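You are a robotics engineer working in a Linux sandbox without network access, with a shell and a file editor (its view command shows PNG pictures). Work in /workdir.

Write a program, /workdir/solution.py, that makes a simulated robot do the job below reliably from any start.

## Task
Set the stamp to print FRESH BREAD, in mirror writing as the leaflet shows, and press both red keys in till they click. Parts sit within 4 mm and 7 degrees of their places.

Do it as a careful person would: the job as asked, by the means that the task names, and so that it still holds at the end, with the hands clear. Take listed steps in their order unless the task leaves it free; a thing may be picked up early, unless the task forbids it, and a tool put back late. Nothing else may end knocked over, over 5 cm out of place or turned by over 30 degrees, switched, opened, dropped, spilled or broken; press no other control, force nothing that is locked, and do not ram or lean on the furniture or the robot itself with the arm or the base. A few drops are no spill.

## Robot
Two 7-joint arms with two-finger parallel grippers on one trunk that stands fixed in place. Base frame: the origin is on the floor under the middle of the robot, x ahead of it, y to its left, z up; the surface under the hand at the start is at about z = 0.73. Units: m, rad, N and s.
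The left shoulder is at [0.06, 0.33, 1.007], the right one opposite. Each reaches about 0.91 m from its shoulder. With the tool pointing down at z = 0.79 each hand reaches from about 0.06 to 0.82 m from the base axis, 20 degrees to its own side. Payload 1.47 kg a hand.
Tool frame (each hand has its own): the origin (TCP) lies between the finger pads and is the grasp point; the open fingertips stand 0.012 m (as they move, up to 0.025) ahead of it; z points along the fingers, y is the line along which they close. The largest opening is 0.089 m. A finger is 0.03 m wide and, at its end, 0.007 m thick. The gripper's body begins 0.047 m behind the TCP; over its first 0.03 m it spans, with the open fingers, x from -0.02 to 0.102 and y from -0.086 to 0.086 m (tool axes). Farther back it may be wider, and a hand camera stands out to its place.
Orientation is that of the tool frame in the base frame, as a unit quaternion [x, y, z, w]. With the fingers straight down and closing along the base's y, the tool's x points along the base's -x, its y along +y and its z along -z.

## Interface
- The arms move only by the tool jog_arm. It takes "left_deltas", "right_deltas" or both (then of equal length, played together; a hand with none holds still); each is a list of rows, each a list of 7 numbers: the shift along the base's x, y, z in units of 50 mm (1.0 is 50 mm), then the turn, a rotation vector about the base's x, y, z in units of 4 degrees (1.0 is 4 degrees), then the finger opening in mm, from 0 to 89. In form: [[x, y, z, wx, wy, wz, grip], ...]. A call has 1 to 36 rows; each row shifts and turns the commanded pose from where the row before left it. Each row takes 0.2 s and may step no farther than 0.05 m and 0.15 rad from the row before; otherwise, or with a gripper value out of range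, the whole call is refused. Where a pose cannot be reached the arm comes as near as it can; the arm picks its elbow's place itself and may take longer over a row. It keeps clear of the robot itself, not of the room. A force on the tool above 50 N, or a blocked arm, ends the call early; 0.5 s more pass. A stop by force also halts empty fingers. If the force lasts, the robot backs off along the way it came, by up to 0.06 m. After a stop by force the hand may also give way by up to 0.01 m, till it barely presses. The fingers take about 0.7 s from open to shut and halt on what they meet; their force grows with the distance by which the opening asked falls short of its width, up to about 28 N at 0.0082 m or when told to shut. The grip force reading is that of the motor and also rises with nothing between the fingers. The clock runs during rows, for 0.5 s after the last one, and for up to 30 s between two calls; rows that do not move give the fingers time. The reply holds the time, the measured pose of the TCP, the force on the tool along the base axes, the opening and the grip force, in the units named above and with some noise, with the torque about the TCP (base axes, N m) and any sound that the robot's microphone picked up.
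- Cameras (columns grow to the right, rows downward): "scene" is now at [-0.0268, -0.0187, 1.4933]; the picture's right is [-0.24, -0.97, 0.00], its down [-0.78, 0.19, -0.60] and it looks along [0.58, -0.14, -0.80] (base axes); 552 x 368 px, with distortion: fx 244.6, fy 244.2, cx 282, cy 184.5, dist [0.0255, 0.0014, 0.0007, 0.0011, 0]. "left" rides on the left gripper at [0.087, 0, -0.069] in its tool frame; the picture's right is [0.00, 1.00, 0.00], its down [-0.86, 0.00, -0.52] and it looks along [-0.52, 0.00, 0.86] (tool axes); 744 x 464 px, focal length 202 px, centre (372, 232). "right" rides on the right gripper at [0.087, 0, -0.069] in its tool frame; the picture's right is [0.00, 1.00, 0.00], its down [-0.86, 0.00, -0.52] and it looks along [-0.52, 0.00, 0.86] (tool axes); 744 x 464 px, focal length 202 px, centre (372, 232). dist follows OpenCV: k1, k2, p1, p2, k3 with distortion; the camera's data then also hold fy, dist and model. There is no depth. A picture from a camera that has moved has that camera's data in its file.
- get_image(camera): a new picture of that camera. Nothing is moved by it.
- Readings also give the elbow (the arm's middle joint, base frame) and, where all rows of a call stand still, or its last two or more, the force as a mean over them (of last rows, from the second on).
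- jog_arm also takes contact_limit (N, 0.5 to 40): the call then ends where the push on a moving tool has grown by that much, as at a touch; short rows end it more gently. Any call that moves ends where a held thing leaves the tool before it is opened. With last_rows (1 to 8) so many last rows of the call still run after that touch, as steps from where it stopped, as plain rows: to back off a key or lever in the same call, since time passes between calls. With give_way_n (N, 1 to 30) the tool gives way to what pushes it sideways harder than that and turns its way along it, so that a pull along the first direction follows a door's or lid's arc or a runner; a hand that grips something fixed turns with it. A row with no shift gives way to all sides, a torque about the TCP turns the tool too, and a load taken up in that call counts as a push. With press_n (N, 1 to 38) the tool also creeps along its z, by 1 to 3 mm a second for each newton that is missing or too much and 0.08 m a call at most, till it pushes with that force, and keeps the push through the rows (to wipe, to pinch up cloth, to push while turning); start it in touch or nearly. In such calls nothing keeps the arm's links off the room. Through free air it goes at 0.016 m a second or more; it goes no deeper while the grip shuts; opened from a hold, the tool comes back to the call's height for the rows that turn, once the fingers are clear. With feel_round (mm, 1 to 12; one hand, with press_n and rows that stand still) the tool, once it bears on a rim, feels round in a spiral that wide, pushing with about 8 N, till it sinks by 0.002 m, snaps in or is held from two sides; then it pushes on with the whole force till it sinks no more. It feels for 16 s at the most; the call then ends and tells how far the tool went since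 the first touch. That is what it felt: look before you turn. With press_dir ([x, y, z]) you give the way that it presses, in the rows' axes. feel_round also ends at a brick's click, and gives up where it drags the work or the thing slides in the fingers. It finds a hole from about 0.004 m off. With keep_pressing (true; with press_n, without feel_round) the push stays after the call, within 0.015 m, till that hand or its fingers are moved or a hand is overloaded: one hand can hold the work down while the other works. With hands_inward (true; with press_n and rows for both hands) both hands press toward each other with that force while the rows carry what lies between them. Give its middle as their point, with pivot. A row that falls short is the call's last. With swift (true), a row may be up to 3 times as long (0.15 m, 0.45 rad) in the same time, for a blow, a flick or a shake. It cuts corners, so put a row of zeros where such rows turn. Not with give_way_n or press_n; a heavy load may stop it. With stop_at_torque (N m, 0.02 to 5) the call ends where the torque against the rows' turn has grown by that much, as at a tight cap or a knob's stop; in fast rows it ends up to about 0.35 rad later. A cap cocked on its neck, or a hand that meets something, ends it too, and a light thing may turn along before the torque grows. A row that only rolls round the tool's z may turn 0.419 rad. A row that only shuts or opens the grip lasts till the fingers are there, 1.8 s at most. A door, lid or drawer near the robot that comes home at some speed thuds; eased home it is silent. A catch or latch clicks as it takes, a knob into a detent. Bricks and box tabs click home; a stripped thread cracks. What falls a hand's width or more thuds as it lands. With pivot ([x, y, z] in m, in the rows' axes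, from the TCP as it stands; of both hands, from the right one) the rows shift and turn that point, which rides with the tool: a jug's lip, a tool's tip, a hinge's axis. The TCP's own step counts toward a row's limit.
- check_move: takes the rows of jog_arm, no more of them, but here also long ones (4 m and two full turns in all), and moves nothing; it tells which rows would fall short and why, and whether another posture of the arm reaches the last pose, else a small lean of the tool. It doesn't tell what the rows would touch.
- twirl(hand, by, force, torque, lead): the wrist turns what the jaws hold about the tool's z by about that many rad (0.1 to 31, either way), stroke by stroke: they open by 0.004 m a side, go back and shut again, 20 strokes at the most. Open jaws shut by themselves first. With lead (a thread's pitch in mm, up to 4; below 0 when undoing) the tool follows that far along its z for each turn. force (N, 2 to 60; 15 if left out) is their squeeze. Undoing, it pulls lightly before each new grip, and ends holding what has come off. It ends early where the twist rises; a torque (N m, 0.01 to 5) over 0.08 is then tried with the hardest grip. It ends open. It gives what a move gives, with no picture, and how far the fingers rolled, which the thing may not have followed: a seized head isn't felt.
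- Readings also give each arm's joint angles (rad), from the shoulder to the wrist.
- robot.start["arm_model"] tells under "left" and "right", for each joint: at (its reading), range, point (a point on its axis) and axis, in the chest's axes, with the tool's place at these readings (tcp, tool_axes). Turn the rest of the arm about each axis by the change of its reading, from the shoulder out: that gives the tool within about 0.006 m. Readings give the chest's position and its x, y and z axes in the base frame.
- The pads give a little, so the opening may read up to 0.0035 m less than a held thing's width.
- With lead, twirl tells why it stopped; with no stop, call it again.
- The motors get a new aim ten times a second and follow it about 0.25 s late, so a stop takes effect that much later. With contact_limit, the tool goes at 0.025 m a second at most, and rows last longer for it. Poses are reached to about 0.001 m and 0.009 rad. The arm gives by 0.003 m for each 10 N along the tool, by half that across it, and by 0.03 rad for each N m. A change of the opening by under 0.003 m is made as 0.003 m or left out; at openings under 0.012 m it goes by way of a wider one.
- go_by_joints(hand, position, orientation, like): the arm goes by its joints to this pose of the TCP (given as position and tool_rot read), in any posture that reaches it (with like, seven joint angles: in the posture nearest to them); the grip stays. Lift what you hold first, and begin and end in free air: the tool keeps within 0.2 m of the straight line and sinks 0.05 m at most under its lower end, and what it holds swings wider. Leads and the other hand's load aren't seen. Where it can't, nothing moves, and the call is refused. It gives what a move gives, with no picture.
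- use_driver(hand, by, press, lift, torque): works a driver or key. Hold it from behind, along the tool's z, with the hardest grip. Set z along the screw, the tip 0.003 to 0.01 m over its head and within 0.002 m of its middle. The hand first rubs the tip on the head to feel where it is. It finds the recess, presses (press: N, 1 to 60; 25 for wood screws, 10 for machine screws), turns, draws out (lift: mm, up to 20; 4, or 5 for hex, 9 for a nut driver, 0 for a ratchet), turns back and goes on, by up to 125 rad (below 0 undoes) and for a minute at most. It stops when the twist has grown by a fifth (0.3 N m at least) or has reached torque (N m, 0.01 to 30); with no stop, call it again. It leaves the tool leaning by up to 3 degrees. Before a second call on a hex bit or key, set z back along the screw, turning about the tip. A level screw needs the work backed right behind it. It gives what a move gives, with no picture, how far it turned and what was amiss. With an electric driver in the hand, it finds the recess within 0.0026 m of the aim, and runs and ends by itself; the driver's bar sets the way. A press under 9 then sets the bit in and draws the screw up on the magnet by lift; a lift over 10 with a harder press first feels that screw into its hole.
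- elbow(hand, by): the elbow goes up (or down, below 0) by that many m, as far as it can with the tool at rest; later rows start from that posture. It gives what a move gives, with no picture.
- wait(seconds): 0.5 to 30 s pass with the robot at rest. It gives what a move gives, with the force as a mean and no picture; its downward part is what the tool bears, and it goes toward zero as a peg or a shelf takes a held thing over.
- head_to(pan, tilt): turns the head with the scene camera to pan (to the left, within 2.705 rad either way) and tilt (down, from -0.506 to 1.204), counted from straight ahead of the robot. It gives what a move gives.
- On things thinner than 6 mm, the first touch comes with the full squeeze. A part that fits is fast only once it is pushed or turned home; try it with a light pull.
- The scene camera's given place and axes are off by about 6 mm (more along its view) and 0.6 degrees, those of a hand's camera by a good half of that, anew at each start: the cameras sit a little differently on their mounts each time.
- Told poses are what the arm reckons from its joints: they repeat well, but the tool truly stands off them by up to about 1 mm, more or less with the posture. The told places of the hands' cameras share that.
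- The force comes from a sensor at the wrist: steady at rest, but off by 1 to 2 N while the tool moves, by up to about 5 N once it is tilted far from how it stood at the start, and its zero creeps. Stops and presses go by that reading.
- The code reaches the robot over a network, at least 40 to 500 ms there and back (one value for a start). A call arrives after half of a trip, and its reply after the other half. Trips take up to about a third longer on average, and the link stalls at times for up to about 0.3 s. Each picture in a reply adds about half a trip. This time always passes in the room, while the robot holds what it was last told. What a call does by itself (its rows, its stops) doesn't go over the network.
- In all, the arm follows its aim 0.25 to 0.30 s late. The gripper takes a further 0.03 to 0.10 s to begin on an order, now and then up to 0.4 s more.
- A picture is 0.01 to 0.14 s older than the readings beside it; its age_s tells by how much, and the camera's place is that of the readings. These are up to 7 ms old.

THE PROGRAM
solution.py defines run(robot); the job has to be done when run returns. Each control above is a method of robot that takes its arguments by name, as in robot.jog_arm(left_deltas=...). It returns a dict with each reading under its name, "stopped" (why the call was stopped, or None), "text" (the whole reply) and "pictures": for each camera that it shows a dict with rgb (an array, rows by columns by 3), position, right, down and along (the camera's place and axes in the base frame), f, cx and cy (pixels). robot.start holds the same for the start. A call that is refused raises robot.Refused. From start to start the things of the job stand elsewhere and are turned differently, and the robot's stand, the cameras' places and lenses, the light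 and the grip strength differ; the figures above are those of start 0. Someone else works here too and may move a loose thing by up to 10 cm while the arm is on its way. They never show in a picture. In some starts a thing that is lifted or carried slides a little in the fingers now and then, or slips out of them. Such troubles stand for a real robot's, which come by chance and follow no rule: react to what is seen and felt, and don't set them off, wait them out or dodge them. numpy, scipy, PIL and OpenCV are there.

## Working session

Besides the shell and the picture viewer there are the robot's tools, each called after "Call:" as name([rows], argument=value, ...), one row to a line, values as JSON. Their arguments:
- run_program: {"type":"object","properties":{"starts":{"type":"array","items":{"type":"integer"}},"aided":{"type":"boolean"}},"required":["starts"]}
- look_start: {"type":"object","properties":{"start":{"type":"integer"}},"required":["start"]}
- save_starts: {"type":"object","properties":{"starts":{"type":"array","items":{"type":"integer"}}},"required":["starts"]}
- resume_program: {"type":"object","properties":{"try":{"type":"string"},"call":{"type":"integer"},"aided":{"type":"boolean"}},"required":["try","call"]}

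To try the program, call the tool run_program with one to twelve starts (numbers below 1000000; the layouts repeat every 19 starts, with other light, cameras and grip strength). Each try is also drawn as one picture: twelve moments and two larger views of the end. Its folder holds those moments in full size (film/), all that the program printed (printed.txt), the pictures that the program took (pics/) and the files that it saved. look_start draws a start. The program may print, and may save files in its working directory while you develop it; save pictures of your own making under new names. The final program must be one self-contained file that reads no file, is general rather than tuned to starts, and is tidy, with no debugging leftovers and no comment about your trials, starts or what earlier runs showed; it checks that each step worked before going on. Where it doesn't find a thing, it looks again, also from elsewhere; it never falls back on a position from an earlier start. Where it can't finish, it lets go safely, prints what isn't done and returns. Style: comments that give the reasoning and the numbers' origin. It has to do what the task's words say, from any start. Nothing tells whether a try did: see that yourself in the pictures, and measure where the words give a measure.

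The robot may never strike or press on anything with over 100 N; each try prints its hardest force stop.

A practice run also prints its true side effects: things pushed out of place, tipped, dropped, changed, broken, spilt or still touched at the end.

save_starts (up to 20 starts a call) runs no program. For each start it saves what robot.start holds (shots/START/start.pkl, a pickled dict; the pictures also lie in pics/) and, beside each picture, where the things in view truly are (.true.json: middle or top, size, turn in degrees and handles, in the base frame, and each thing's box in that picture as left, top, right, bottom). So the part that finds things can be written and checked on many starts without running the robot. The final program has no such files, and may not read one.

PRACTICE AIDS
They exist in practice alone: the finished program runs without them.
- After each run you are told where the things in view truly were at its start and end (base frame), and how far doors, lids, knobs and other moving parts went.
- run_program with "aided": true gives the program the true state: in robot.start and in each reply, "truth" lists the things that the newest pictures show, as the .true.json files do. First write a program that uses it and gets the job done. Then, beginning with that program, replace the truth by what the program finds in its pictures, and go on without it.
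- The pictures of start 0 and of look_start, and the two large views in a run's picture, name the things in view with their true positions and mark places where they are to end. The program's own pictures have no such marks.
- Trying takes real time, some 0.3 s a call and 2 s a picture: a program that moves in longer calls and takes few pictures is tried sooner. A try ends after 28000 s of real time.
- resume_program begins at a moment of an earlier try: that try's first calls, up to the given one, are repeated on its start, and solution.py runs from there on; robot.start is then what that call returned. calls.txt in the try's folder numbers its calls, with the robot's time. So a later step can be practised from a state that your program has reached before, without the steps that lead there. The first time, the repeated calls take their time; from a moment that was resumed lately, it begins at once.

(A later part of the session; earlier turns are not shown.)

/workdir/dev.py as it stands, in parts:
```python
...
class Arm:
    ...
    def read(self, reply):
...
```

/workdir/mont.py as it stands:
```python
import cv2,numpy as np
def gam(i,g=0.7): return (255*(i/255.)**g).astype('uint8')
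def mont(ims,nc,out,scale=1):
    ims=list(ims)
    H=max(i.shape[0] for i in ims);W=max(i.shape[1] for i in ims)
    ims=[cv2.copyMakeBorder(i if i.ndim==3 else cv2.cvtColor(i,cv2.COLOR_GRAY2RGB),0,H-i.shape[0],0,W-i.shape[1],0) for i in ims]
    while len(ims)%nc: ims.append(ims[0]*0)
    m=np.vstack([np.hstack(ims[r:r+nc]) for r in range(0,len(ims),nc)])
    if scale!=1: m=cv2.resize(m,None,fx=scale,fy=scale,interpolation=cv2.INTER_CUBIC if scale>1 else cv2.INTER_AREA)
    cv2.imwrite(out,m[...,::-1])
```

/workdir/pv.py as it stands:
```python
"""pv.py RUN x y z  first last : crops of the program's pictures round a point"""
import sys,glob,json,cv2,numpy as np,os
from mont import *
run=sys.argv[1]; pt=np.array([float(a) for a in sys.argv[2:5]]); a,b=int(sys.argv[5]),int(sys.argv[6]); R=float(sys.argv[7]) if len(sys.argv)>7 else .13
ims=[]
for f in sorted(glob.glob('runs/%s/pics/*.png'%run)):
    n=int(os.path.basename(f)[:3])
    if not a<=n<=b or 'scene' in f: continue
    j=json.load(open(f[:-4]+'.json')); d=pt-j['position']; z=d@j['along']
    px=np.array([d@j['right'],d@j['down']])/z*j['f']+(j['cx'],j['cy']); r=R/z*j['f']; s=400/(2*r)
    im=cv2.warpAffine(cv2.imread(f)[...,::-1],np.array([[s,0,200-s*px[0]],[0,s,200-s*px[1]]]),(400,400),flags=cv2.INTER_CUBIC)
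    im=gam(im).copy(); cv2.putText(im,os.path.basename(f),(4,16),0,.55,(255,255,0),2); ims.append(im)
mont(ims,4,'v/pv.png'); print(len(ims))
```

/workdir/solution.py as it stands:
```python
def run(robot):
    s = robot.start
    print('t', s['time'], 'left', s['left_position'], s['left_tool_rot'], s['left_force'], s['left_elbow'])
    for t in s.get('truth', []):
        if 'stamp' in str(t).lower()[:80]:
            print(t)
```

Call:
resume_program(try="026_start210", call=106)

```text
start 210: the program ran to its end; ended at 199 s after 0 calls; force stops 0; side effects: none; picture: runs/030_start210/film.png
truly, at the start (base frame, m): word stamp middle [0.573, 0.201, 0.749], turned -18.0 degrees; letter h block middle [0.48, -0.26, 0.744], turned 78.0 degrees; letter s block middle [0.773, 0.167, 0.744], turned 63.0 degrees; letter e block middle [0.477, -0.096, 0.744], turned 92.0 degrees; letter r block middle [0.737, 0.32, 0.744], turned 36.0 degrees; letter f block middle [0.779, 0.229, 0.744], turned -116.0 degrees; letter d block middle [0.669, -0.242, 0.744], turned -95.0 degrees; letter a block middle [0.833, 0.071, 0.744], turned -175.0 degrees; letter e block middle [0.725, 0.233, 0.744], turned 21.0 degrees; letter r block middle [0.628, 0.404, 0.744], turned 53.0 degrees; letter b block middle [0.731, -0.137, 0.744], turned 56.0 degrees; red lock key middle [0.772, -0.278, 0.738], turned 65.0 degrees; red lock key middle [0.642, 0.047, 0.738], turned 127.0 degrees; letter n block middle [0.655, -0.152, 0.744], turned -1.0 degrees; letter p block middle [0.655, 0.334, 0.744], turned -84.0 degrees
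truly, at the end (base frame, m): word stamp middle [0.496, 0.256, 0.749], turned -21.0 degrees; letter h block middle [0.5, 0.079, 0.745], turned 0.0 degrees; letter s block middle [0.773, 0.167, 0.744], turned 63.0 degrees; letter e block middle [0.477, -0.096, 0.744], turned 92.0 degrees; letter r block middle [0.737, 0.32, 0.744], turned 36.0 degrees; letter f block middle [0.779, 0.229, 0.744], turned -116.0 degrees; letter d block middle [0.669, -0.242, 0.744], turned -95.0 degrees; letter a block middle [0.833, 0.071, 0.744], turned -175.0 degrees; letter e block middle [0.725, 0.233, 0.744], turned 21.0 degrees; letter r block middle [0.628, 0.404, 0.744], turned 53.0 degrees; red lock key middle [0.772, -0.278, 0.738], turned 65.0 degrees; red lock key middle [0.642, 0.047, 0.738], turned 127.0 degrees; letter p block middle [0.655, 0.334, 0.744], turned -84.0 degrees; brass bearing middle [0.645, -0.445, 0.742], turned -85.0 degrees; brass bearing middle [0.645, -0.51, 0.742], turned -95.0 degrees
t 198.4 left [0.4993, 0.0629, 0.7578] [0.642, 0.584, 0.367, -0.335] [-0.8, 0.0, 0.8] [0.23, 0.1081, 1.1099]
```

```bash
cd /workdir && cp final_026.py solution.py && md5sum solution.py && cat srch.py && python3 srch.py runs/026_start210 && cut -c1-120 runs/026_start210/calls.txt | sed -n '245,325p' | tr '\n' ';' && python3 pv.py 026_start210 0.60 0.10 0.74 277 368 0.2
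```

```text
3fe51f628d82d1c1242e967bfff19b4c  solution.py
"""list runs of looks without a jog (searches) in tries"""
import sys,glob,os
for d in sys.argv[1:]:
    calls=[l.split() for l in open(d+'/calls.txt')]
    pics=sorted(os.path.basename(f)[:3] for f in glob.glob(d+'/pics/*.png') if not os.path.basename(f).startswith('000'))
    k=0; runs=[]; cur=[]; jogs=0
    for c in calls:
        if c[3]=='get_image':
            if jogs>1:
                runs.append(cur); cur=[]
            cur.append(pics[k]); k+=1; jogs=0
        elif c[3]=='jog_arm': jogs+=1
    runs.append(cur)
    print(d,len(calls),[(r[0],r[-1],len(r)) for r in runs if len(r)>=4])
runs/026_start210 635 [('014', '052', 7), ('065', '091', 7), ('106', '131', 7), ('165', '176', 4), ('290', '310', 6), ('325', '346', 7)]
245 442.8 s go_by_joints;246 444.4 s jog_arm;247 445.9 s jog_arm;248 446.1 s get_image;249 449.3 s go_by_joints;250 452.2 s go_by_joints;251 453.4 s wait;252 453.7 s get_image;253 456.6 s go_by_joints;254 459.4 s go_by_joints;255 460.7 s wait;256 460.9 s get_image;257 464.5 s go_by_joints;258 467.9 s go_by_joints;259 469.1 s wait;260 469.3 s get_image;261 472.2 s go_by_joints;262 473.4 s wait;263 473.7 s get_image;264 481.2 s go_by_joints;265 484.0 s go_by_joints;266 485.2 s wait;267 485.5 s get_image;268 486.7 s jog_arm;269 491.4 s jog_arm;270 492.7 s jog_arm;271 494.2 s jog_arm;272 497.5 s go_by_joints;273 500.8 s go_by_joints;274 502.0 s wait;275 502.2 s get_image;276 503.4 s jog_arm;277 508.2 s jog_arm;278 509.5 s jog_arm;279 511.1 s jog_arm;280 512.6 s jog_arm;281 512.8 s get_image;282 514.8 s go_by_joints;283 516.6 s go_by_joints;284 517.8 s wait;285 518.1 s get_image;286 522.7 s go_by_joints;287 523.9 s wait;288 524.1 s get_image;289 526.7 s go_by_joints;290 528.0 s wait;291 528.2 s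 get_image;292 531.6 s go_by_joints;293 535.0 s go_by_joints;294 536.2 s wait;295 536.4 s get_image;296 539.3 s go_by_joints;297 540.5 s wait;298 540.7 s get_image;299 548.1 s go_by_joints;300 549.4 s wait;301 549.6 s get_image;302 550.7 s jog_arm;303 555.2 s jog_arm;304 556.8 s jog_arm;305 558.5 s jog_arm;306 559.9 s go_by_joints;307 562.4 s go_by_joints;308 563.8 s go_by_joints;309 565.0 s wait;310 565.2 s get_image;311 566.4 s jog_arm;312 571.0 s jog_arm;313 572.3 s jog_arm;314 574.0 s jog_arm;315 575.6 s jog_arm;316 575.8 s get_image;317 577.8 s go_by_joints;318 581.2 s go_by_joints;319 583.0 s go_by_joints;320 584.2 s wait;321 584.4 s get_image;322 586.1 s jog_arm;323 590.3 s jog_arm;324 591.7 s jog_arm;325 593.2 s jog_arm;19
```

View /workdir/v/pv.png

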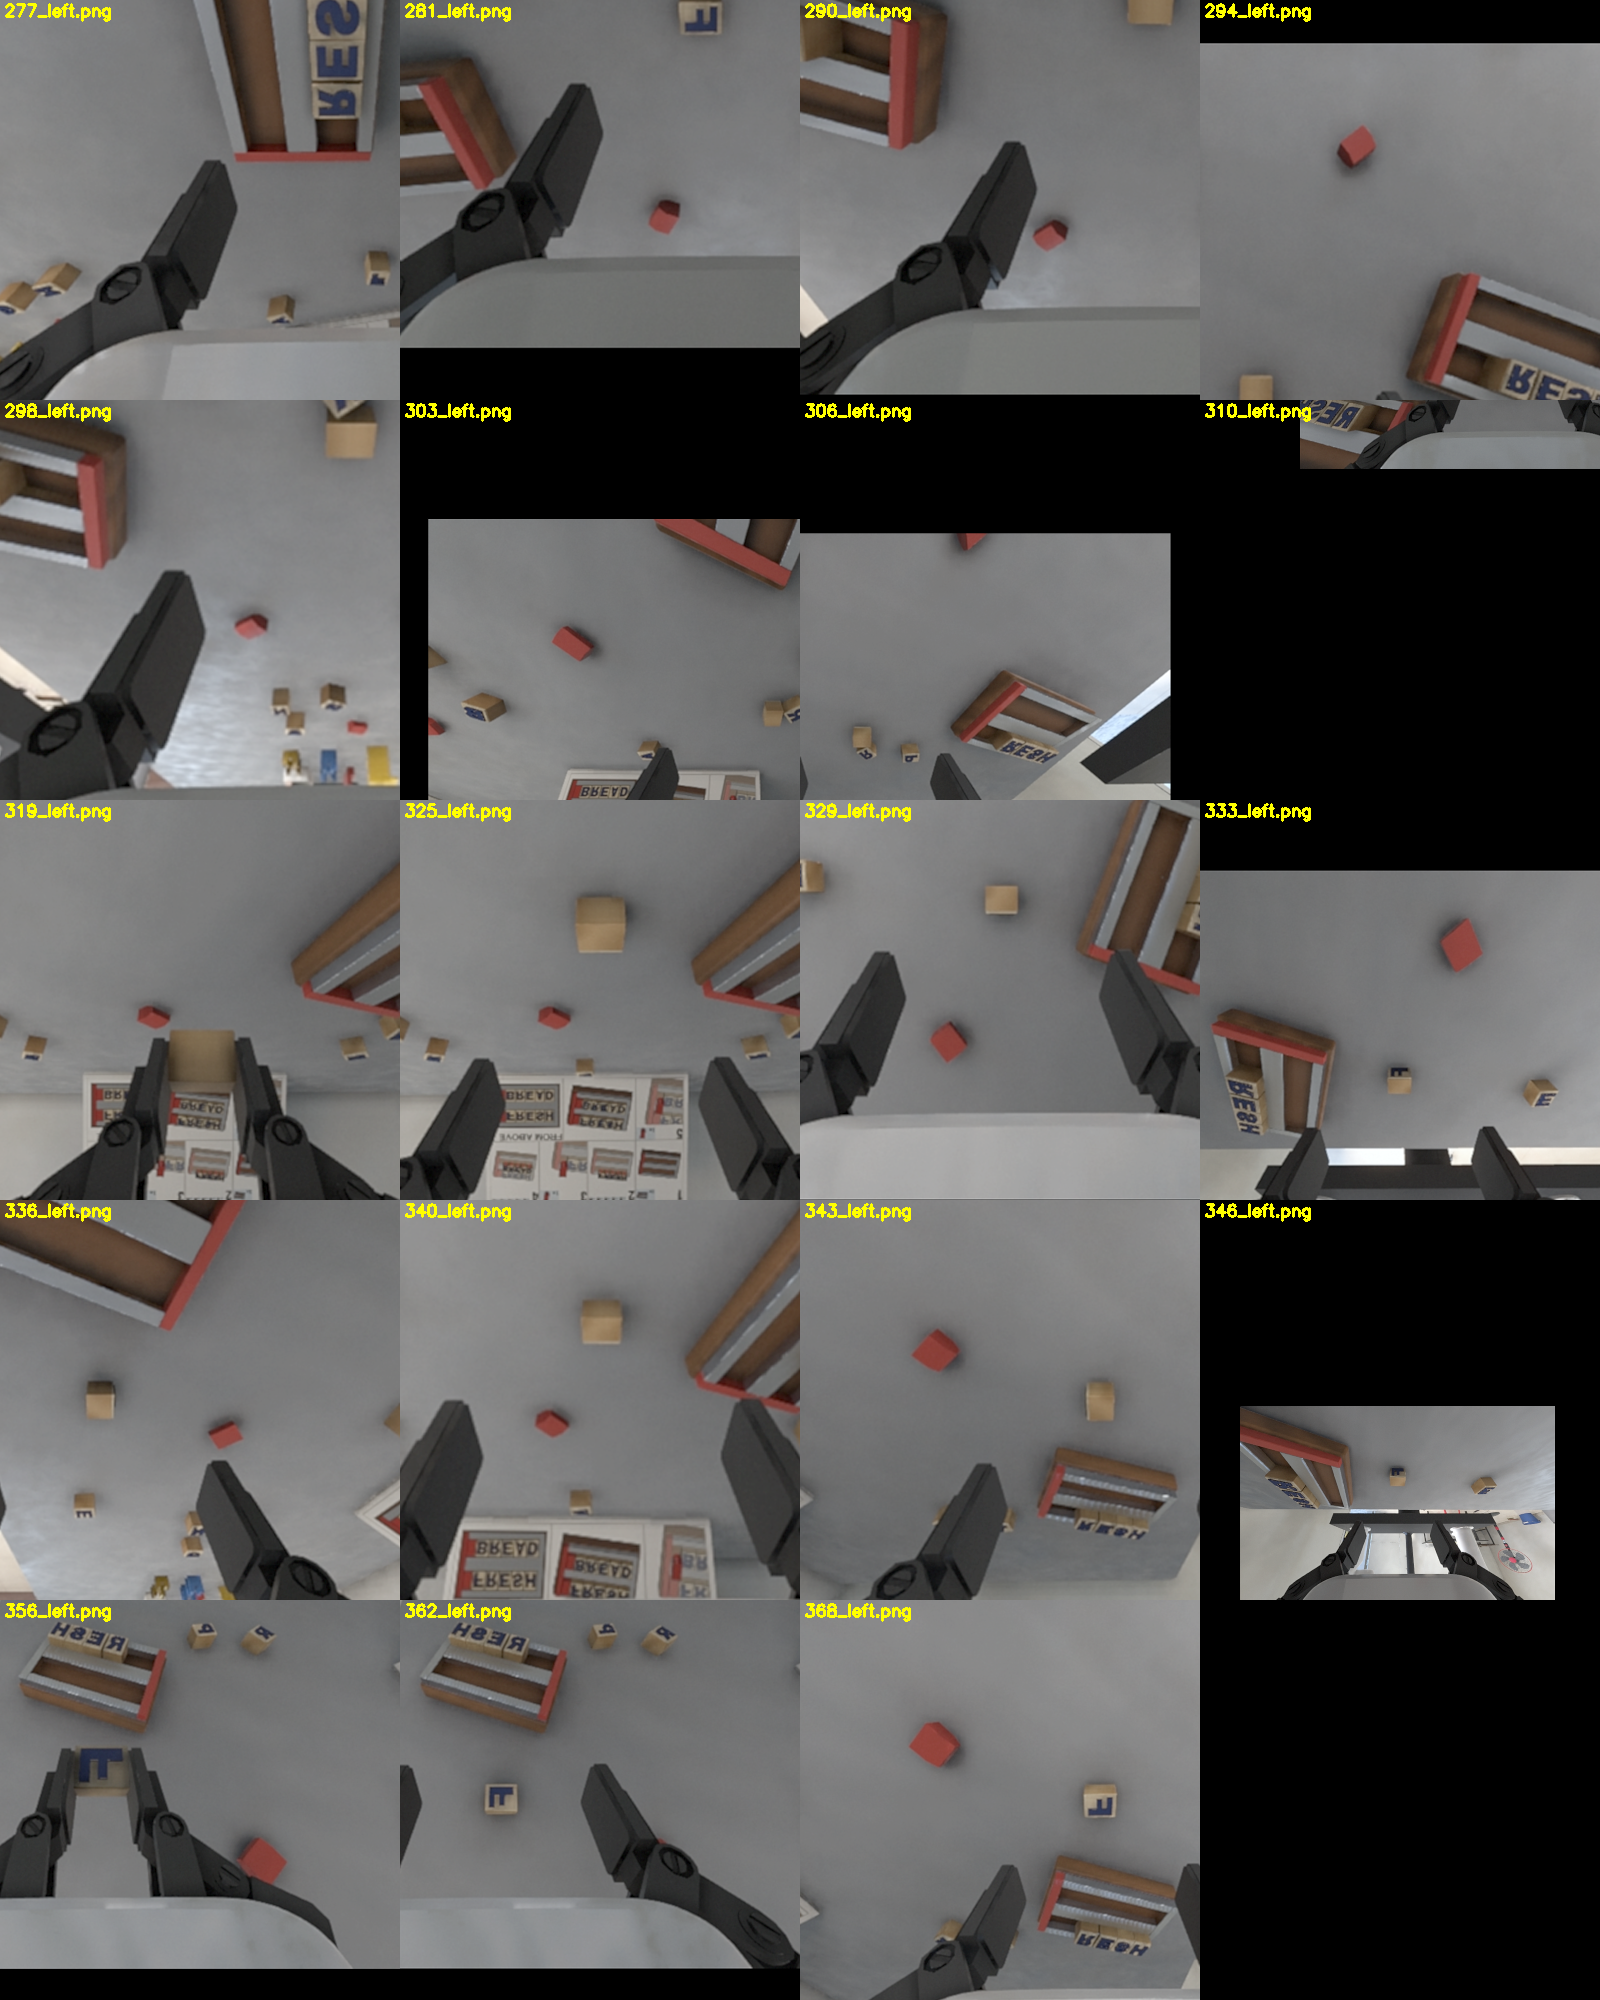

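```bash
cd /workdir && python3 - <<'EOF'
import glob,itertools,re
for d in sorted(glob.glob('runs/026_start*')):
    calls=[l.split()[3] for l in open(d+'/calls.txt')]
    s=''.join({'jog_arm':'j','go_by_joints':'g','wait':'w','get_image':'I'}.get(c,'?') for c in calls)
    s=re.sub('g+','g',s).replace('gwI','L')
    s=re.sub('j+',lambda m:str(len(m.group())) if len(m.group())<10 else '(%d)'%len(m.group()),s)
    print(d[-3:],s, '| printed:',repr(open(d+'/printed.txt').read()))
EOF
grep -n "def \|^class " solution.py | sed -n '85,175p'
```

```text
207 gw1gw1LLLgwLLLgwLL4L7IL6IL4L7IL4L7IL4L7IL4L7IL4L5IL4L5IL4L5IL9gw1I4L7IL4L5IL4L7IgwL4L7IgwL4L7IgwL4L7IgwL4L5IL4L5IL4L5IL9gw1Igw | printed: ''
208 gw1gw1LLLgwLLLLL4L7IL4L5IgwL4L7IL4L7IL4L7IL4L7ILLgwL4L5IL4L5IL9gw1I4L7IL4L7IL4L7IgwL4L7IgwL4L7IgwL4L5IL4g2IL4L5IgwL4L5IL8gw1Igw | printed: ''
209 gw1gw1LLLgwLLLLL4L7IL4L7IL4L7IL4L7IgwL6IL4L5IgwL4L7ILLgwL4L5IgwL4L5IL8gw1I4L7IL4L7IL4L7IL4L7IL4L7IL4L5IL4L5IL4L5IL8gw1Igw | printed: ''
210 gw1gw1LLLgwLLLgwL4g2ILLLLLL4L5ILLLLLL4L5IL4g3ILLL4L7IL4L5IL4L7IL4L7IL4L7IL4g2ILLLLL4L5ILLLLLL4L5IL4L7IL4L5IL4L5IL4L5IL8gwL4L5Igwgw1I4L7IL4L5IL4L7IL4L7IL4L7IgwL4L5IgwL4L7IgwL4L5IgwL4L5IL4L6ILgw | printed: ''
211 gw1gw1LLLgwLLLLL4L7IL4L7IL4L7IL4L7IgwL4L5IgwL4L7IL4L5IL4L5IL8gw1I4L7IL4L7IgwL4L7IL4L5IgwL4L7IL4L7IgwL4L5IL4L5IgwL4L5IL8gw1Igw | printed: ''
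212 gw1gw1LLLgwLLLgwL4L7IL4L7IL4L7IL4L7IL4L7ILLL4L5IL4L5IL4L5IL9gwL4L7IL4L7Igwgw1I4L7IL4L7IL4L7IL4L5IL4L5IL4L5IL8gw1Igw | printed: ''
213 gw1gw1LLLgwLLLgwLL4L7IL4L7IL4L7IL4L7IL4L7IgwLLgwL4L5IL4gw2ILLL4L5IL4L5IL4L5IL8gwL4L7IL4L7IL4L7Igwgw1I4L7IgwL4L7IL4L5IL4L5IL4L5IL9gw1Igw | printed: ''
214 gw1gw1LLLgwLLLL4L7IgwL6IL4L7IgwL4L7IgwL4L7IL4L7IgwLLL4L5IL4L5IL9gwL4L7Igwgw1I4L7IgwL4L7IgwL4L5IL4L7IL4L7IL4L5IL4L5IL8gw1Igw | printed: ''
215 gw1gw1LLLgwLLLL4L7IgwL4L7IgwL4L7IL4L7IL4L7ILLLLgwL4L5IgwL4L5IL(10)gw1I4L7IL4L7IL4L7IgwL4L7IgwL4L7IL4L5IL4L5IL4L5IL9gw1Igw | printed: ''
216 gw1gw1LLLgwLLLLL4L7IgwL4L7IgwL4L7IL4L7IgwL4L7ILLgwLgwLL4L5IgwL4L5IL4L5IL8gw1I4L7IL4L7IL4L7IgwL4L7IgwL4L7IgwL4L5IL4L5IL4L5IL9gw1Igw | printed: ''
217 gw1gw1LLLgwLLLL4L7IgwL4L7IgwL4L7IgwL4L7IL4L7IgwL4L5IL4L5IgwL8gwL4L7IL4L7IL4L7Igwgw1I4L7IgwL4L7IgwL4L5IL4L5IL4L5IL8gw1Igw | printed: ''
218 gw1gw1LLLgwLLLLL4L7IgwL4L7IL4L7IL4L7IL4L7IgwL4L5IgwL4L5IL8gwL4L7IL4L7IL4L7IL4L7IL4L7Igwgw1I4L5IL4L5IL4L5IL9gw1Igw | printed: ''
864:class Room:
867:    def __init__(self):
881:    def loose(self, kind=None):
884:    def seated(self):
887:    def in_slot(self, slot):
890:    def seat(self, part, slot):
895:    def near_stamp(self, pose):
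898:    def boxes(self, *without):
904:    def locate_stamp(self, views):
916:    def track_stamp(self, views, guess):
925:    def take_stock(self, views, held=None):
954:    def confirm(part, views):
968:    def sits(self, letter, slot, views, most_off, most_turned):
975:    def map_open_ground(self, views):
985:    def likeliest_point(self, views, kind):
988:    def add_stray(self, views, kind, point):
1003:    def part_at(self, point, held=None):
1007:    def on_open_table(self, view, point, is_key):
1015:    def map_obstacles(self, held=None):
1033:    def skin(self, opening, spacing):
1039:    def hand_fits(self, pose, opening, part, gap):
1052:    def intrusions(self, arm, joints, other, other_joints, with_hand=True):
1073:def bone_points(tool, elbow, wrist):
1090:def slot_pose(y, index):
1098:def finger_pose(turn, lean, width, limits):
1109:def fingertip_corners(part, grasp):
1115:def pick_opening(part, grasp):
1120:def slot_grasps(part):
1131:def table_grasps(part, pose):
1157:def in_steps(start, goal, longest):
1162:class Planner:
1165:    def __init__(self, room, arms):
1171:    def other(self, arm):
1174:    def arms_for(self, point):
1179:    def free_postures(self, arm, pose, with_hand=True):
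1189:    def approach(self, arm, pose, opening, part, gap=FINGER_GAP):
1200:    def start_search(self, part, slot):
1218:    def pick(self, part, slot, most):
1225:    def place(self, arm, slot, fewest=0):
1232:    def pick_within(self, part, pose, slot, stops):
1250:    def place_within(self, part, arm, grasp, slot, stops):
1271:    def suits_slot(part, grasp):
1278:    def next_ups(part, grasp, stops):
1286:    def press(self, key):
1300:    def lookouts(self, point, directions):
1313:    def route(self, arm, goal, first_try=0):
1348:class Stuck(Exception):
1352:def sight_lines(bearings, tilt):
1361:class Job:
1362:    def __init__(self, robot):
1371:    def open_steps(self):
1375:    def run(self):
1397:    def travel(self, arm, goal):
1410:    def go_above(self, arm, joints, pose):
1419:    def rise(arm):
1426:    def lower(arm, pose, grip=None, limit=TOUCH):
1432:    def let_go(self, arm):
1440:    def look(arm):
1445:    def look_at(self, point, directions=FROM_ABOVE):
1453:    def survey(self, shift=(0, 0)):
1479:    def find(self, kind):
1489:    def search(self, kind, point):
1500:    def settle_doubt(self, key):
1513:    def inspect(self):
1525:    def review(self):
1534:    def move(self, kind, slot):
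1574:    def choose(self, parts, slot):
1588:    def check_pick(self, part, arm, grasp):
1607:    def pick_up(self, part, arm, grasp):
1624:    def deliver(self, arm, slot):
1654:    def insert(self, arm, slot):
1672:    def press(self, key):
1705:    def withdraw(self):
1717:def run(robot):
```

```bash
cd /workdir && sed -n 1340,1725p solution.py
```

```text
# Where each camera looks straight down from (x, y to its own side), and the tool's yaw there.
# The fingers hide a part of each picture, so the nearest one is taken the other way round.
SURVEY = ((0.72, 0.22, 180), (0.52, 0.16, 180), (0.44, 0.30, 0))
SURVEY_HEIGHT = TABLE + 0.25
SURVEY_SHIFTS = ((-0.03, 0.09), (-0.02, -0.08), (0, 0))     # for further looks: more than a finger
MOST_TRIES = 25                 # for one part: enough for several drops, each with all its stops


class Stuck(Exception):
    """The job can't go on."""


def sight_lines(bearings, tilt):
    """Directions toward a camera that is tilted away from straight above to these bearings."""
    return [(turned('z', bearing) @ turned('y', tilt))[:3, 2] for bearing in bearings]


# From straight above if possible, else from the robot's side.
FROM_ABOVE = sight_lines([0], 0) + sight_lines([180], 20) + sight_lines([180, 135, 225], 35)


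class Job:
    def __init__(self, robot):
        self.arms = [Arm(robot, hand) for hand in HANDS]
        self.room = Room()
        self.planner = Planner(self.room, self.arms)
        # Each row is filled from its closed end and then locked, as on the leaflet.
        self.steps = [(word, kind, slot_pose(y, index)) for word, y in ROWS
                      for index, kind in enumerate([*reversed(word), 'key'])]
        self.jostled = False            # something has happened at the stamp that needs a check

    def open_steps(self):
        return [(word, kind, slot) for word, kind, slot in self.steps
                if not (part := self.room.in_slot(slot)) or (kind == 'key' and not part.locked)]

    def run(self):
        self.survey()
        if not all(arm.camera.trusted for arm in self.arms):
            self.survey(SURVEY_SHIFTS[0])
        tries = collections.Counter()
        while steps := self.open_steps():
            word, kind, slot = steps[0]
            tries[word, kind] += 1
            if tries[word, kind] > MOST_TRIES:
                raise Stuck(f'the {kind} could not be brought home')
            if self.room.stamp_lost or not (self.room.in_slot(slot) or self.room.loose(kind)):
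                self.find(kind)
            elif self.jostled and not any(part.rough for part in self.room.parts):
                self.review()
            elif key := self.room.in_slot(slot):
                self.press(key)
            else:
                self.move(kind, slot)
        for part in self.inspect():
            print(f'The {part.kind} does not seem to sit right.')

    # -- moving --------------------------------------------------------------------------------
    def travel(self, arm, goal):
        """Go to a posture through free air, with the other arm out of the way."""
        if goal is not PARK:
            self.travel(self.planner.other(arm), PARK)
        for attempt in range(12):
            if np.abs(arm.joints - goal).max() < 0.05:
                return
            route = self.planner.route(arm, goal, first_try=2 * attempt)
            if route and all(arm.swing_to(joints) for joints in route):
                arm.settle()
                return
        raise Stuck(f'the {arm.hand} arm found no way')

    def go_above(self, arm, joints, pose):
        """Travel to the posture above a pose.  If there is no way, it isn't planned again."""
        with contextlib.suppress(Stuck):
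            self.travel(arm, joints)
            return True
        self.planner.failed.append((arm, pose))
        return False

    @staticmethod
    def rise(arm):
        """Go straight up to the hover height; a press leaves the arm's aim low, hence twice."""
        for _ in range(2):
            if arm.pose[2, 3] < HOVER - 3 * MM:
                arm.jog(hover(arm.pose))

    @staticmethod
    def lower(arm, pose, grip=None, limit=TOUCH):
        """Line up above a pose and feel down to it.  Returns how far above it the tool stopped."""
        arm.jog(raised(pose, arm.pose[2, 3] - pose[2, 3]), grip)
        arm.jog(pose, contact_limit=limit)
        return arm.pose[2, 3] - pose[2, 3]

    def let_go(self, arm):
        if arm.held:
            arm.held = None
            arm.set_grip(arm.hold + OPEN_BY)
        self.rise(arm)

    # -- looking -------------------------------------------------------------------------------
    @staticmethod
    def look(arm):
        if not arm.held and arm.grip != WIDE:
            arm.set_grip(WIDE)
        return View(arm.camera, *arm.snapshot())

    def look_at(self, point, directions=FROM_ABOVE):
        """A list with one view of a point, or an empty one if no camera gets there."""
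        for arm, joints in itertools.islice(self.planner.lookouts(point, directions), 3):
            with contextlib.suppress(Stuck):
                self.travel(arm, joints)
                return [self.look(arm)]
        return []

    def survey(self, shift=(0, 0)):
        """Look all over the table, calibrate the cameras if need be, and take stock."""
        views = []
        for arm in sorted(self.arms, key=lambda arm: -arm.side * arm.pose[1, 3]):
            self.travel(arm, PARK)
            arm.set_grip(WIDE)
        for arm in self.arms:
            shots = []
            for x, y, yaw in SURVEY:
                eye = make_pose((x + shift[0], (y + shift[1]) * arm.side, SURVEY_HEIGHT))
                pose = eye @ turned('z', yaw + 90) @ turned('x', 180) @ inverse(NOMINAL_MOUNT)
                if len(joints := self.planner.free_postures(arm, pose)):
                    self.travel(arm, joints[0])
                    shots.append(arm.snapshot())
            if shots and not (arm.camera and arm.camera.trusted):
                arm.camera = Camera([picture for picture, _, _ in shots])
            views += [View(arm.camera, *shot) for shot in shots]
        for view in views:
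            self.room.bare |= bare_table(view)
        self.room.locate_stamp(views)
        self.room.map_obstacles()
        self.room.take_stock(views)
        if not self.room.open_ground and not self.room.stamp_lost:
            self.room.map_open_ground(views)
        return views

    def find(self, kind):
        """Look all over the table for the stamp and a part of that kind, from changing places."""
        for shift in SURVEY_SHIFTS:
            views = self.survey(shift)
            if not self.room.stamp_lost and not self.room.loose(kind):
                self.search(kind, self.room.likeliest_point(views, kind))
            if not self.room.stamp_lost and self.room.loose(kind):
                return
        raise Stuck('the stamp was not found' if self.room.stamp_lost else f'no {kind} was found')

    def search(self, kind, point):
        """Look at a point from all round for a part that may lie any way up, even on the stamp."""
        point = np.array([*point[:2], TABLE + 0.03])
        views = self.look_at(point)
        for bearing in (0, 90, 180, 270):
            views += self.look_at(point, sight_lines(bearing + np.array([0, 30, -30]), 40))
        if len(views) > 1:
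            self.room.locate_stamp(views)
            self.room.take_stock(views)
            self.room.add_stray(views, kind, point)

    def settle_doubt(self, key):
        """Look along a key from both ends, or as near to that as the arms get, and read it anew."""
        middle, views = key.pose[:3, 3], []
        length = np.degrees(np.arctan2(key.pose[1, 1], key.pose[0, 1]))
        for end in (length, length + 180):
            views += self.look_at(middle, sight_lines(end + np.array([0, 25, -25, 50, -50]), 40))
        misfit, seen = read_key(views, middle)
        if misfit < 1.2:
            key.pose, key.doubtful = seen.pose, False
        else:
            self.room.parts.remove(key)
        self.room.map_obstacles()

    def inspect(self):
        """Read the stamp from a little aside.  Returns the blocks that don't sit right."""
        views = self.look_at(apply(self.room.stamp, (0, 0, RAIL)),
                             sight_lines([180, 135, 225], 20) + FROM_ABOVE)
        if not views:
            raise Stuck('no camera gets a look at the stamp')
        self.room.locate_stamp(views)
        blocks = [part for part in self.room.seated() if part.kind != 'key']
        # The limits are the task's.
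        return [part for part in blocks
                if not self.room.sits(part.kind, part.slot, views, 4 * MM, 7)]

    def review(self):
        """A tumbling part may have unseated the last block set; if so, that is set again."""
        self.jostled = False
        for part in self.inspect():
            if part is self.room.seated()[-1]:
                self.room.parts.remove(part)
                self.search(part.kind, part.pose[:3, 3])

    # -- handling ------------------------------------------------------------------------------
    def move(self, kind, slot):
        """Take a part of that kind one move nearer to its slot, and see where it has ended up."""
        # One that has tumbled may be in the way, so it goes first.
        parts = [part for part in self.room.loose(kind) if part.rough] or self.room.loose(kind)
        if doubtful := [part for part in parts if part.doubtful]:
            self.settle_doubt(doubtful[0])
            return
        part, arm, grasp, joints = self.choose(parts, slot)
        if not (self.go_above(arm, joints, part.pose @ grasp)
                and self.check_pick(part, arm, grasp)):
            return
        clicks, count = arm.clicks, len(self.room.loose(kind))
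        try:
            if self.pick_up(part, arm, grasp):
                self.deliver(arm, slot)
            lost = part.rough
        except Dropped:
            lost = True
        self.let_go(arm)
        view = self.look(arm)
        if part.slot is not None or (lost and self.room.near_stamp(part.pose)):
            self.room.locate_stamp([view])
            if kind == 'key':
                # A key's test is its click, which comes with the press if it hasn't yet.
                part.locked = arm.clicks > clicks
                is_in = part.locked or not lost
            else:
                # The next block, or the key's taper, closes a gap of up to 4 mm behind it.
                gap = 0 if lost else 1 * MM
                is_in = self.room.sits(kind, slot @ make_pose((gap, 0, 0)), [view], 3 * MM, 5)
            if is_in:
                self.room.seat(part, slot)
                return
            lost = self.jostled = True
        if lost:
            self.room.parts.remove(part)
        self.room.take_stock([view])
        if len(self.room.loose(kind)) < count:
            self.search(kind, part.pose[:3, 3])

    def choose(self, parts, slot):
        """The part that takes the fewest stops, and how to pick it up."""
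        parts = sorted(parts, key=lambda part: distance(part.pose, self.room.stamp))
        for most, part in itertools.product((0, 1, MOST_STOPS), parts):
            if choice := self.planner.pick(part, slot, most):
                return (part, *choice)
        # It is boxed in: fingers that come down askew may fit, and will turn it as they shut.
        part, pose = parts[0], parts[0].pose
        for yaw in (15, -15, 30, -30, 45):
            part.pose, part.rough = nudged(pose, (0, 0, 0, 0, 0, yaw)), True
            if choice := self.planner.pick(part, slot, MOST_STOPS):
                return (part, *choice)
        raise Stuck(f'no hand can get at the {parts[0].kind}')

    def check_pick(self, part, arm, grasp):
        """From above a part: whether it is still there as expected, and in the clear."""
        view = self.look(arm)
        self.room.take_stock([view])
        if part not in self.room.parts:
            return False
        if part.kind != 'key' and not part.rough:
            # This is the closest look so far, so it has the last word on the letter.
            likeness, seen = read_letter(view, apply(part.pose, ink_middle(part.kind)))
            if seen.kind == part.kind == 'H':
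                # Its two ways up differ too little for the fit to tell.
                inverted = abs(grasp[1, 1]) > 0.9 and crossbar_offset(view, part.pose) < -0.03 * MM
                seen.pose = part.pose @ turned('z', 180 * inverted)
            misread = seen.kind != part.kind or angle_between(seen.pose, part.pose) > 20
            if misread and likeness > 0.8:
                part.kind, part.pose = seen.kind, seen.pose
                return False
        return self.room.hand_fits(part.pose @ grasp, pick_opening(part, grasp), part, 1 * MM)

    def pick_up(self, part, arm, grasp):
        """Returns whether the part is in the hand."""
        pose, opening = part.pose @ grasp, pick_opening(part, grasp)
        early = self.lower(arm, pose, opening)
        # A tumbled part may lie aslant: the hand then feels its way, and takes what width it gets.
        if early < (6 if part.rough else 2.5) * MM:
            arm.set_grip(0, **{'give_way_n': NUDGE} if part.rough else {})
            # The pads give, so the opening may read up to 3.5 mm less than the part's width.
            if abs(arm.opening + 1 * MM - part.width(grasp)) < (13 if part.rough else 3) * MM:
                arm.held, arm.grasp = part, inverse(part.pose) @ raised(pose, early)
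                arm.hold = min(arm.opening, part.width(grasp))
                self.rise(arm)
                return True
            arm.set_grip(opening)
        self.planner.failed.append((arm, pose))
        return False

    def deliver(self, arm, slot):
        """Lower the held part into its slot, or else onto the table."""
        part, misses = arm.held, 0
        for _ in range(8):
            to_table = part.rough or misses > 1 or self.room.stamp_lost
            if not (choice := self.planner.place(arm, slot, fewest=int(to_table))):
                break
            rest, joints, is_slot = choice
            if not self.go_above(arm, joints, rest @ arm.grasp):
                continue
            view = self.look(arm)
            if is_slot and not self.room.locate_stamp([view]):
                continue
            self.room.take_stock([view], part)
            pose = (self.room.stamp @ slot if is_slot else rest) @ arm.grasp
            if (distance(hover(pose), arm.pose) > 0.02
                    or not self.room.hand_fits(pose, arm.hold + OPEN_BY, part, 0.2 * MM)):
                continue
            if is_slot:
                if self.insert(arm, slot):
                    return
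                misses += 1
            elif self.lower(arm, raised(pose, -0.5 * MM)) < SLIDE:
                part.pose = rest
                return
            else:
                self.planner.failed.append((arm, pose))
            self.rise(arm)
        raise Stuck(f'the {part.kind} could not be put down')

    def insert(self, arm, slot):
        """Lower the held part into its channel.  Returns whether it went in."""
        part, seat = arm.held, self.room.stamp @ slot
        # A block goes down short of its neighbour and then slides up to it.  The chamfers catch
        # it about 1.5 mm either way; if it misses them, it stops on a rail, 12 mm early.
        for short, aside in np.array([(5, 0), (10, 1.5), (14, -1.5)]) * MM:
            short *= part.kind != 'key'
            pose = seat @ make_pose((short, aside, 0)) @ arm.grasp
            if self.lower(arm, pose, limit=NUDGE) < SLIDE:
                if short:
                    # It has to be off the floor for that, or it would drag the stamp along.
                    arm.jog(raised(arm.pose, 1.5 * MM + arm.force[2].clip(0) * GIVE))
                    arm.jog(make_pose(-(short + 0.3 * MM) * seat[:3, 0]) @ arm.pose)
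                part.slot = slot
                return True
            arm.jog(raised(arm.pose, 8 * MM))
        return False

    def press(self, key):
        """Press a key with the shut fingertips, harder and harder till it clicks."""
        if not (choice := self.planner.press(key)):
            raise Stuck('no hand can press the key')
        arm, touch, joints = choice
        if not self.go_above(arm, joints, key.pose @ touch):
            return
        seen = self.room.locate_stamp([self.look(arm)])
        pose = key.pose @ touch
        if not seen or distance(hover(pose), arm.pose) > 0.02:
            return
        arm.set_grip(0)
        idle, clicks = arm.force[2], arm.clicks
        if self.lower(arm, pose) < SLIDE:
            # Each of these steps adds some 3 N.
            for _ in range(20):
                if arm.clicks > clicks or arm.force[2] - idle > HARDEST_PRESS:
                    break
                arm.play([[0, 0, -2 * MM / 0.05, 0, 0, 0, 0]] + [[0] * 7] * 2)
        is_down = abs(arm.pose[2, 3] - pose[2, 3]) < 2.5 * MM
        self.rise(arm)
        key.locked = arm.clicks > clicks
        if key.locked:
            return
        self.planner.failed.append((arm, pose))
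        if is_down:
            # It may be locked all the same, so it must not be pulled at.
            print('A key is all the way down, but no click was heard.')
            key.locked = True
        else:
            self.room.parts.remove(key)
            self.search('key', key.pose[:3, 3])

    def withdraw(self):
        """Set down whatever is still in a hand, right where it is, and draw the arms back."""
        for arm in self.arms:
            with contextlib.suppress(Dropped):
                if arm.held:
                    self.lower(arm, raised(arm.pose, -arm.held.lift()))
            self.let_go(arm)
        for arm in self.arms:
            with contextlib.suppress(Stuck):
                self.travel(arm, PARK)


def run(robot):
    job = Job(robot)
    try:
        job.run()
    except (Stuck, robot.Refused) as reason:
        left = ', '.join(f'the {kind} of {word}' for word, kind, _ in job.open_steps())
        print(f'Stopped: {reason}.  Not done: {left or "the last check"}.')
    finally:
        job.withdraw()
```

```bash
cd /workdir && cat > odd.py <<'EOF'
"""odd.py RUN... : calls and picture numbers round irregular picks"""
import sys,glob,os,itertools
for d in sys.argv[1:]:
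    calls=[l.split() for l in open(d+'/calls.txt')]
    pics=sorted(os.path.basename(f)[:-4] for f in glob.glob(d+'/pics/*.png') if not os.path.basename(f).startswith('000'))
    k=0; tok=[]
    for name,grp in itertools.groupby(calls,key=lambda c:c[3]):
        grp=list(grp)
        if name=='get_image':
            for c in grp: tok.append(('I',pics[k],c[0])); k+=1
        elif name=='jog_arm': tok.append(('j',len(grp),grp[0][0]))
    for i,t in enumerate(tok):
        if t[0]=='j' and t[1] in (2,3,6):
            print(d[-3:],[(x[1],x[2]) for x in tok[max(0,i-3):i+6]])
EOF
python3 odd.py runs/026_start*
```

```text
207 [(7, '55'), ('078_left', '62'), ('083_left', '66'), (6, '67'), ('092_left', '73'), ('095_left', '76'), (4, '77'), ('106_left', '84'), (7, '85')]
208 [('390_left', '345'), ('393_left', '348'), (4, '349'), (2, '355'), ('403_left', '357'), ('406_left', '360'), (4, '361'), ('415_left', '368'), (5, '369')]
209 [(7, '104'), ('137_right', '111'), ('145_left', '118'), (6, '119'), ('153_left', '125'), ('156_left', '128'), (4, '129'), ('165_left', '136'), (5, '137')]
210 [('043_right', '34'), ('052_left', '41'), (4, '42'), (2, '49'), ('065_left', '51'), ('071_left', '55'), ('075_left', '58'), ('079_left', '61'), ('084_left', '65')]
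210 [('149_left', '120'), ('155_left', '125'), (4, '126'), (3, '131'), ('165_left', '134'), ('169_left', '138'), ('173_left', '141'), ('176_left', '144'), (4, '145')]
210 [('277_left', '236'), ('281_left', '240'), (4, '241'), (2, '246'), ('290_left', '248'), ('294_left', '252'), ('298_left', '256'), ('303_left', '260'), ('306_left', '263')]
210 [('673_left', '615'), (4, '616'), ('681_left', '622'), (6, '623'), ('688_left', '629'), ('692_left', '633')]
213 [('202_left', '168'), ('205_left', '171'), (4, '172'), (2, '181'), ('218_left', '183'), ('225_left', '189'), ('228_left', '192'), ('231_left', '195'), (4, '196')]
214 [(7, '45'), ('066_right', '52'), ('075_left', '59'), (6, '60'), ('084_left', '66'), ('087_left', '69'), (4, '70'), ('096_left', '76'), (7, '77')]
```

```bash
cd /workdir && python3 - <<'EOF'
import cv2,glob,numpy as np
from mont import *
sets=[(207,['083','092','095']),(209,['145','153','156']),(214,['075','084','087']),(208,['393','403','406']),(213,['205','218','225']),(210,['155','165','169']),(210,['681','688','692'])]
for name,ss in (('a',sets[:3]),('b',sets[3:])):
    ims=[]
    for st,ns in ss:
        for n in ns:
            f=glob.glob(f'runs/026_start{st}/pics/{n}_*.png')[0]
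            im=cv2.imread(f)[...,::-1][40:400,150:594]
            im=cv2.resize(gam(im).copy(),None,fx=1.3,fy=1.3,interpolation=cv2.INTER_CUBIC)
            cv2.putText(im,f'{st} {n}',(4,20),0,.7,(255,255,0),2); ims.append(im)
    mont(ims,3,f'v/odd_{name}.png')
EOF
```

```text
(no output)
```

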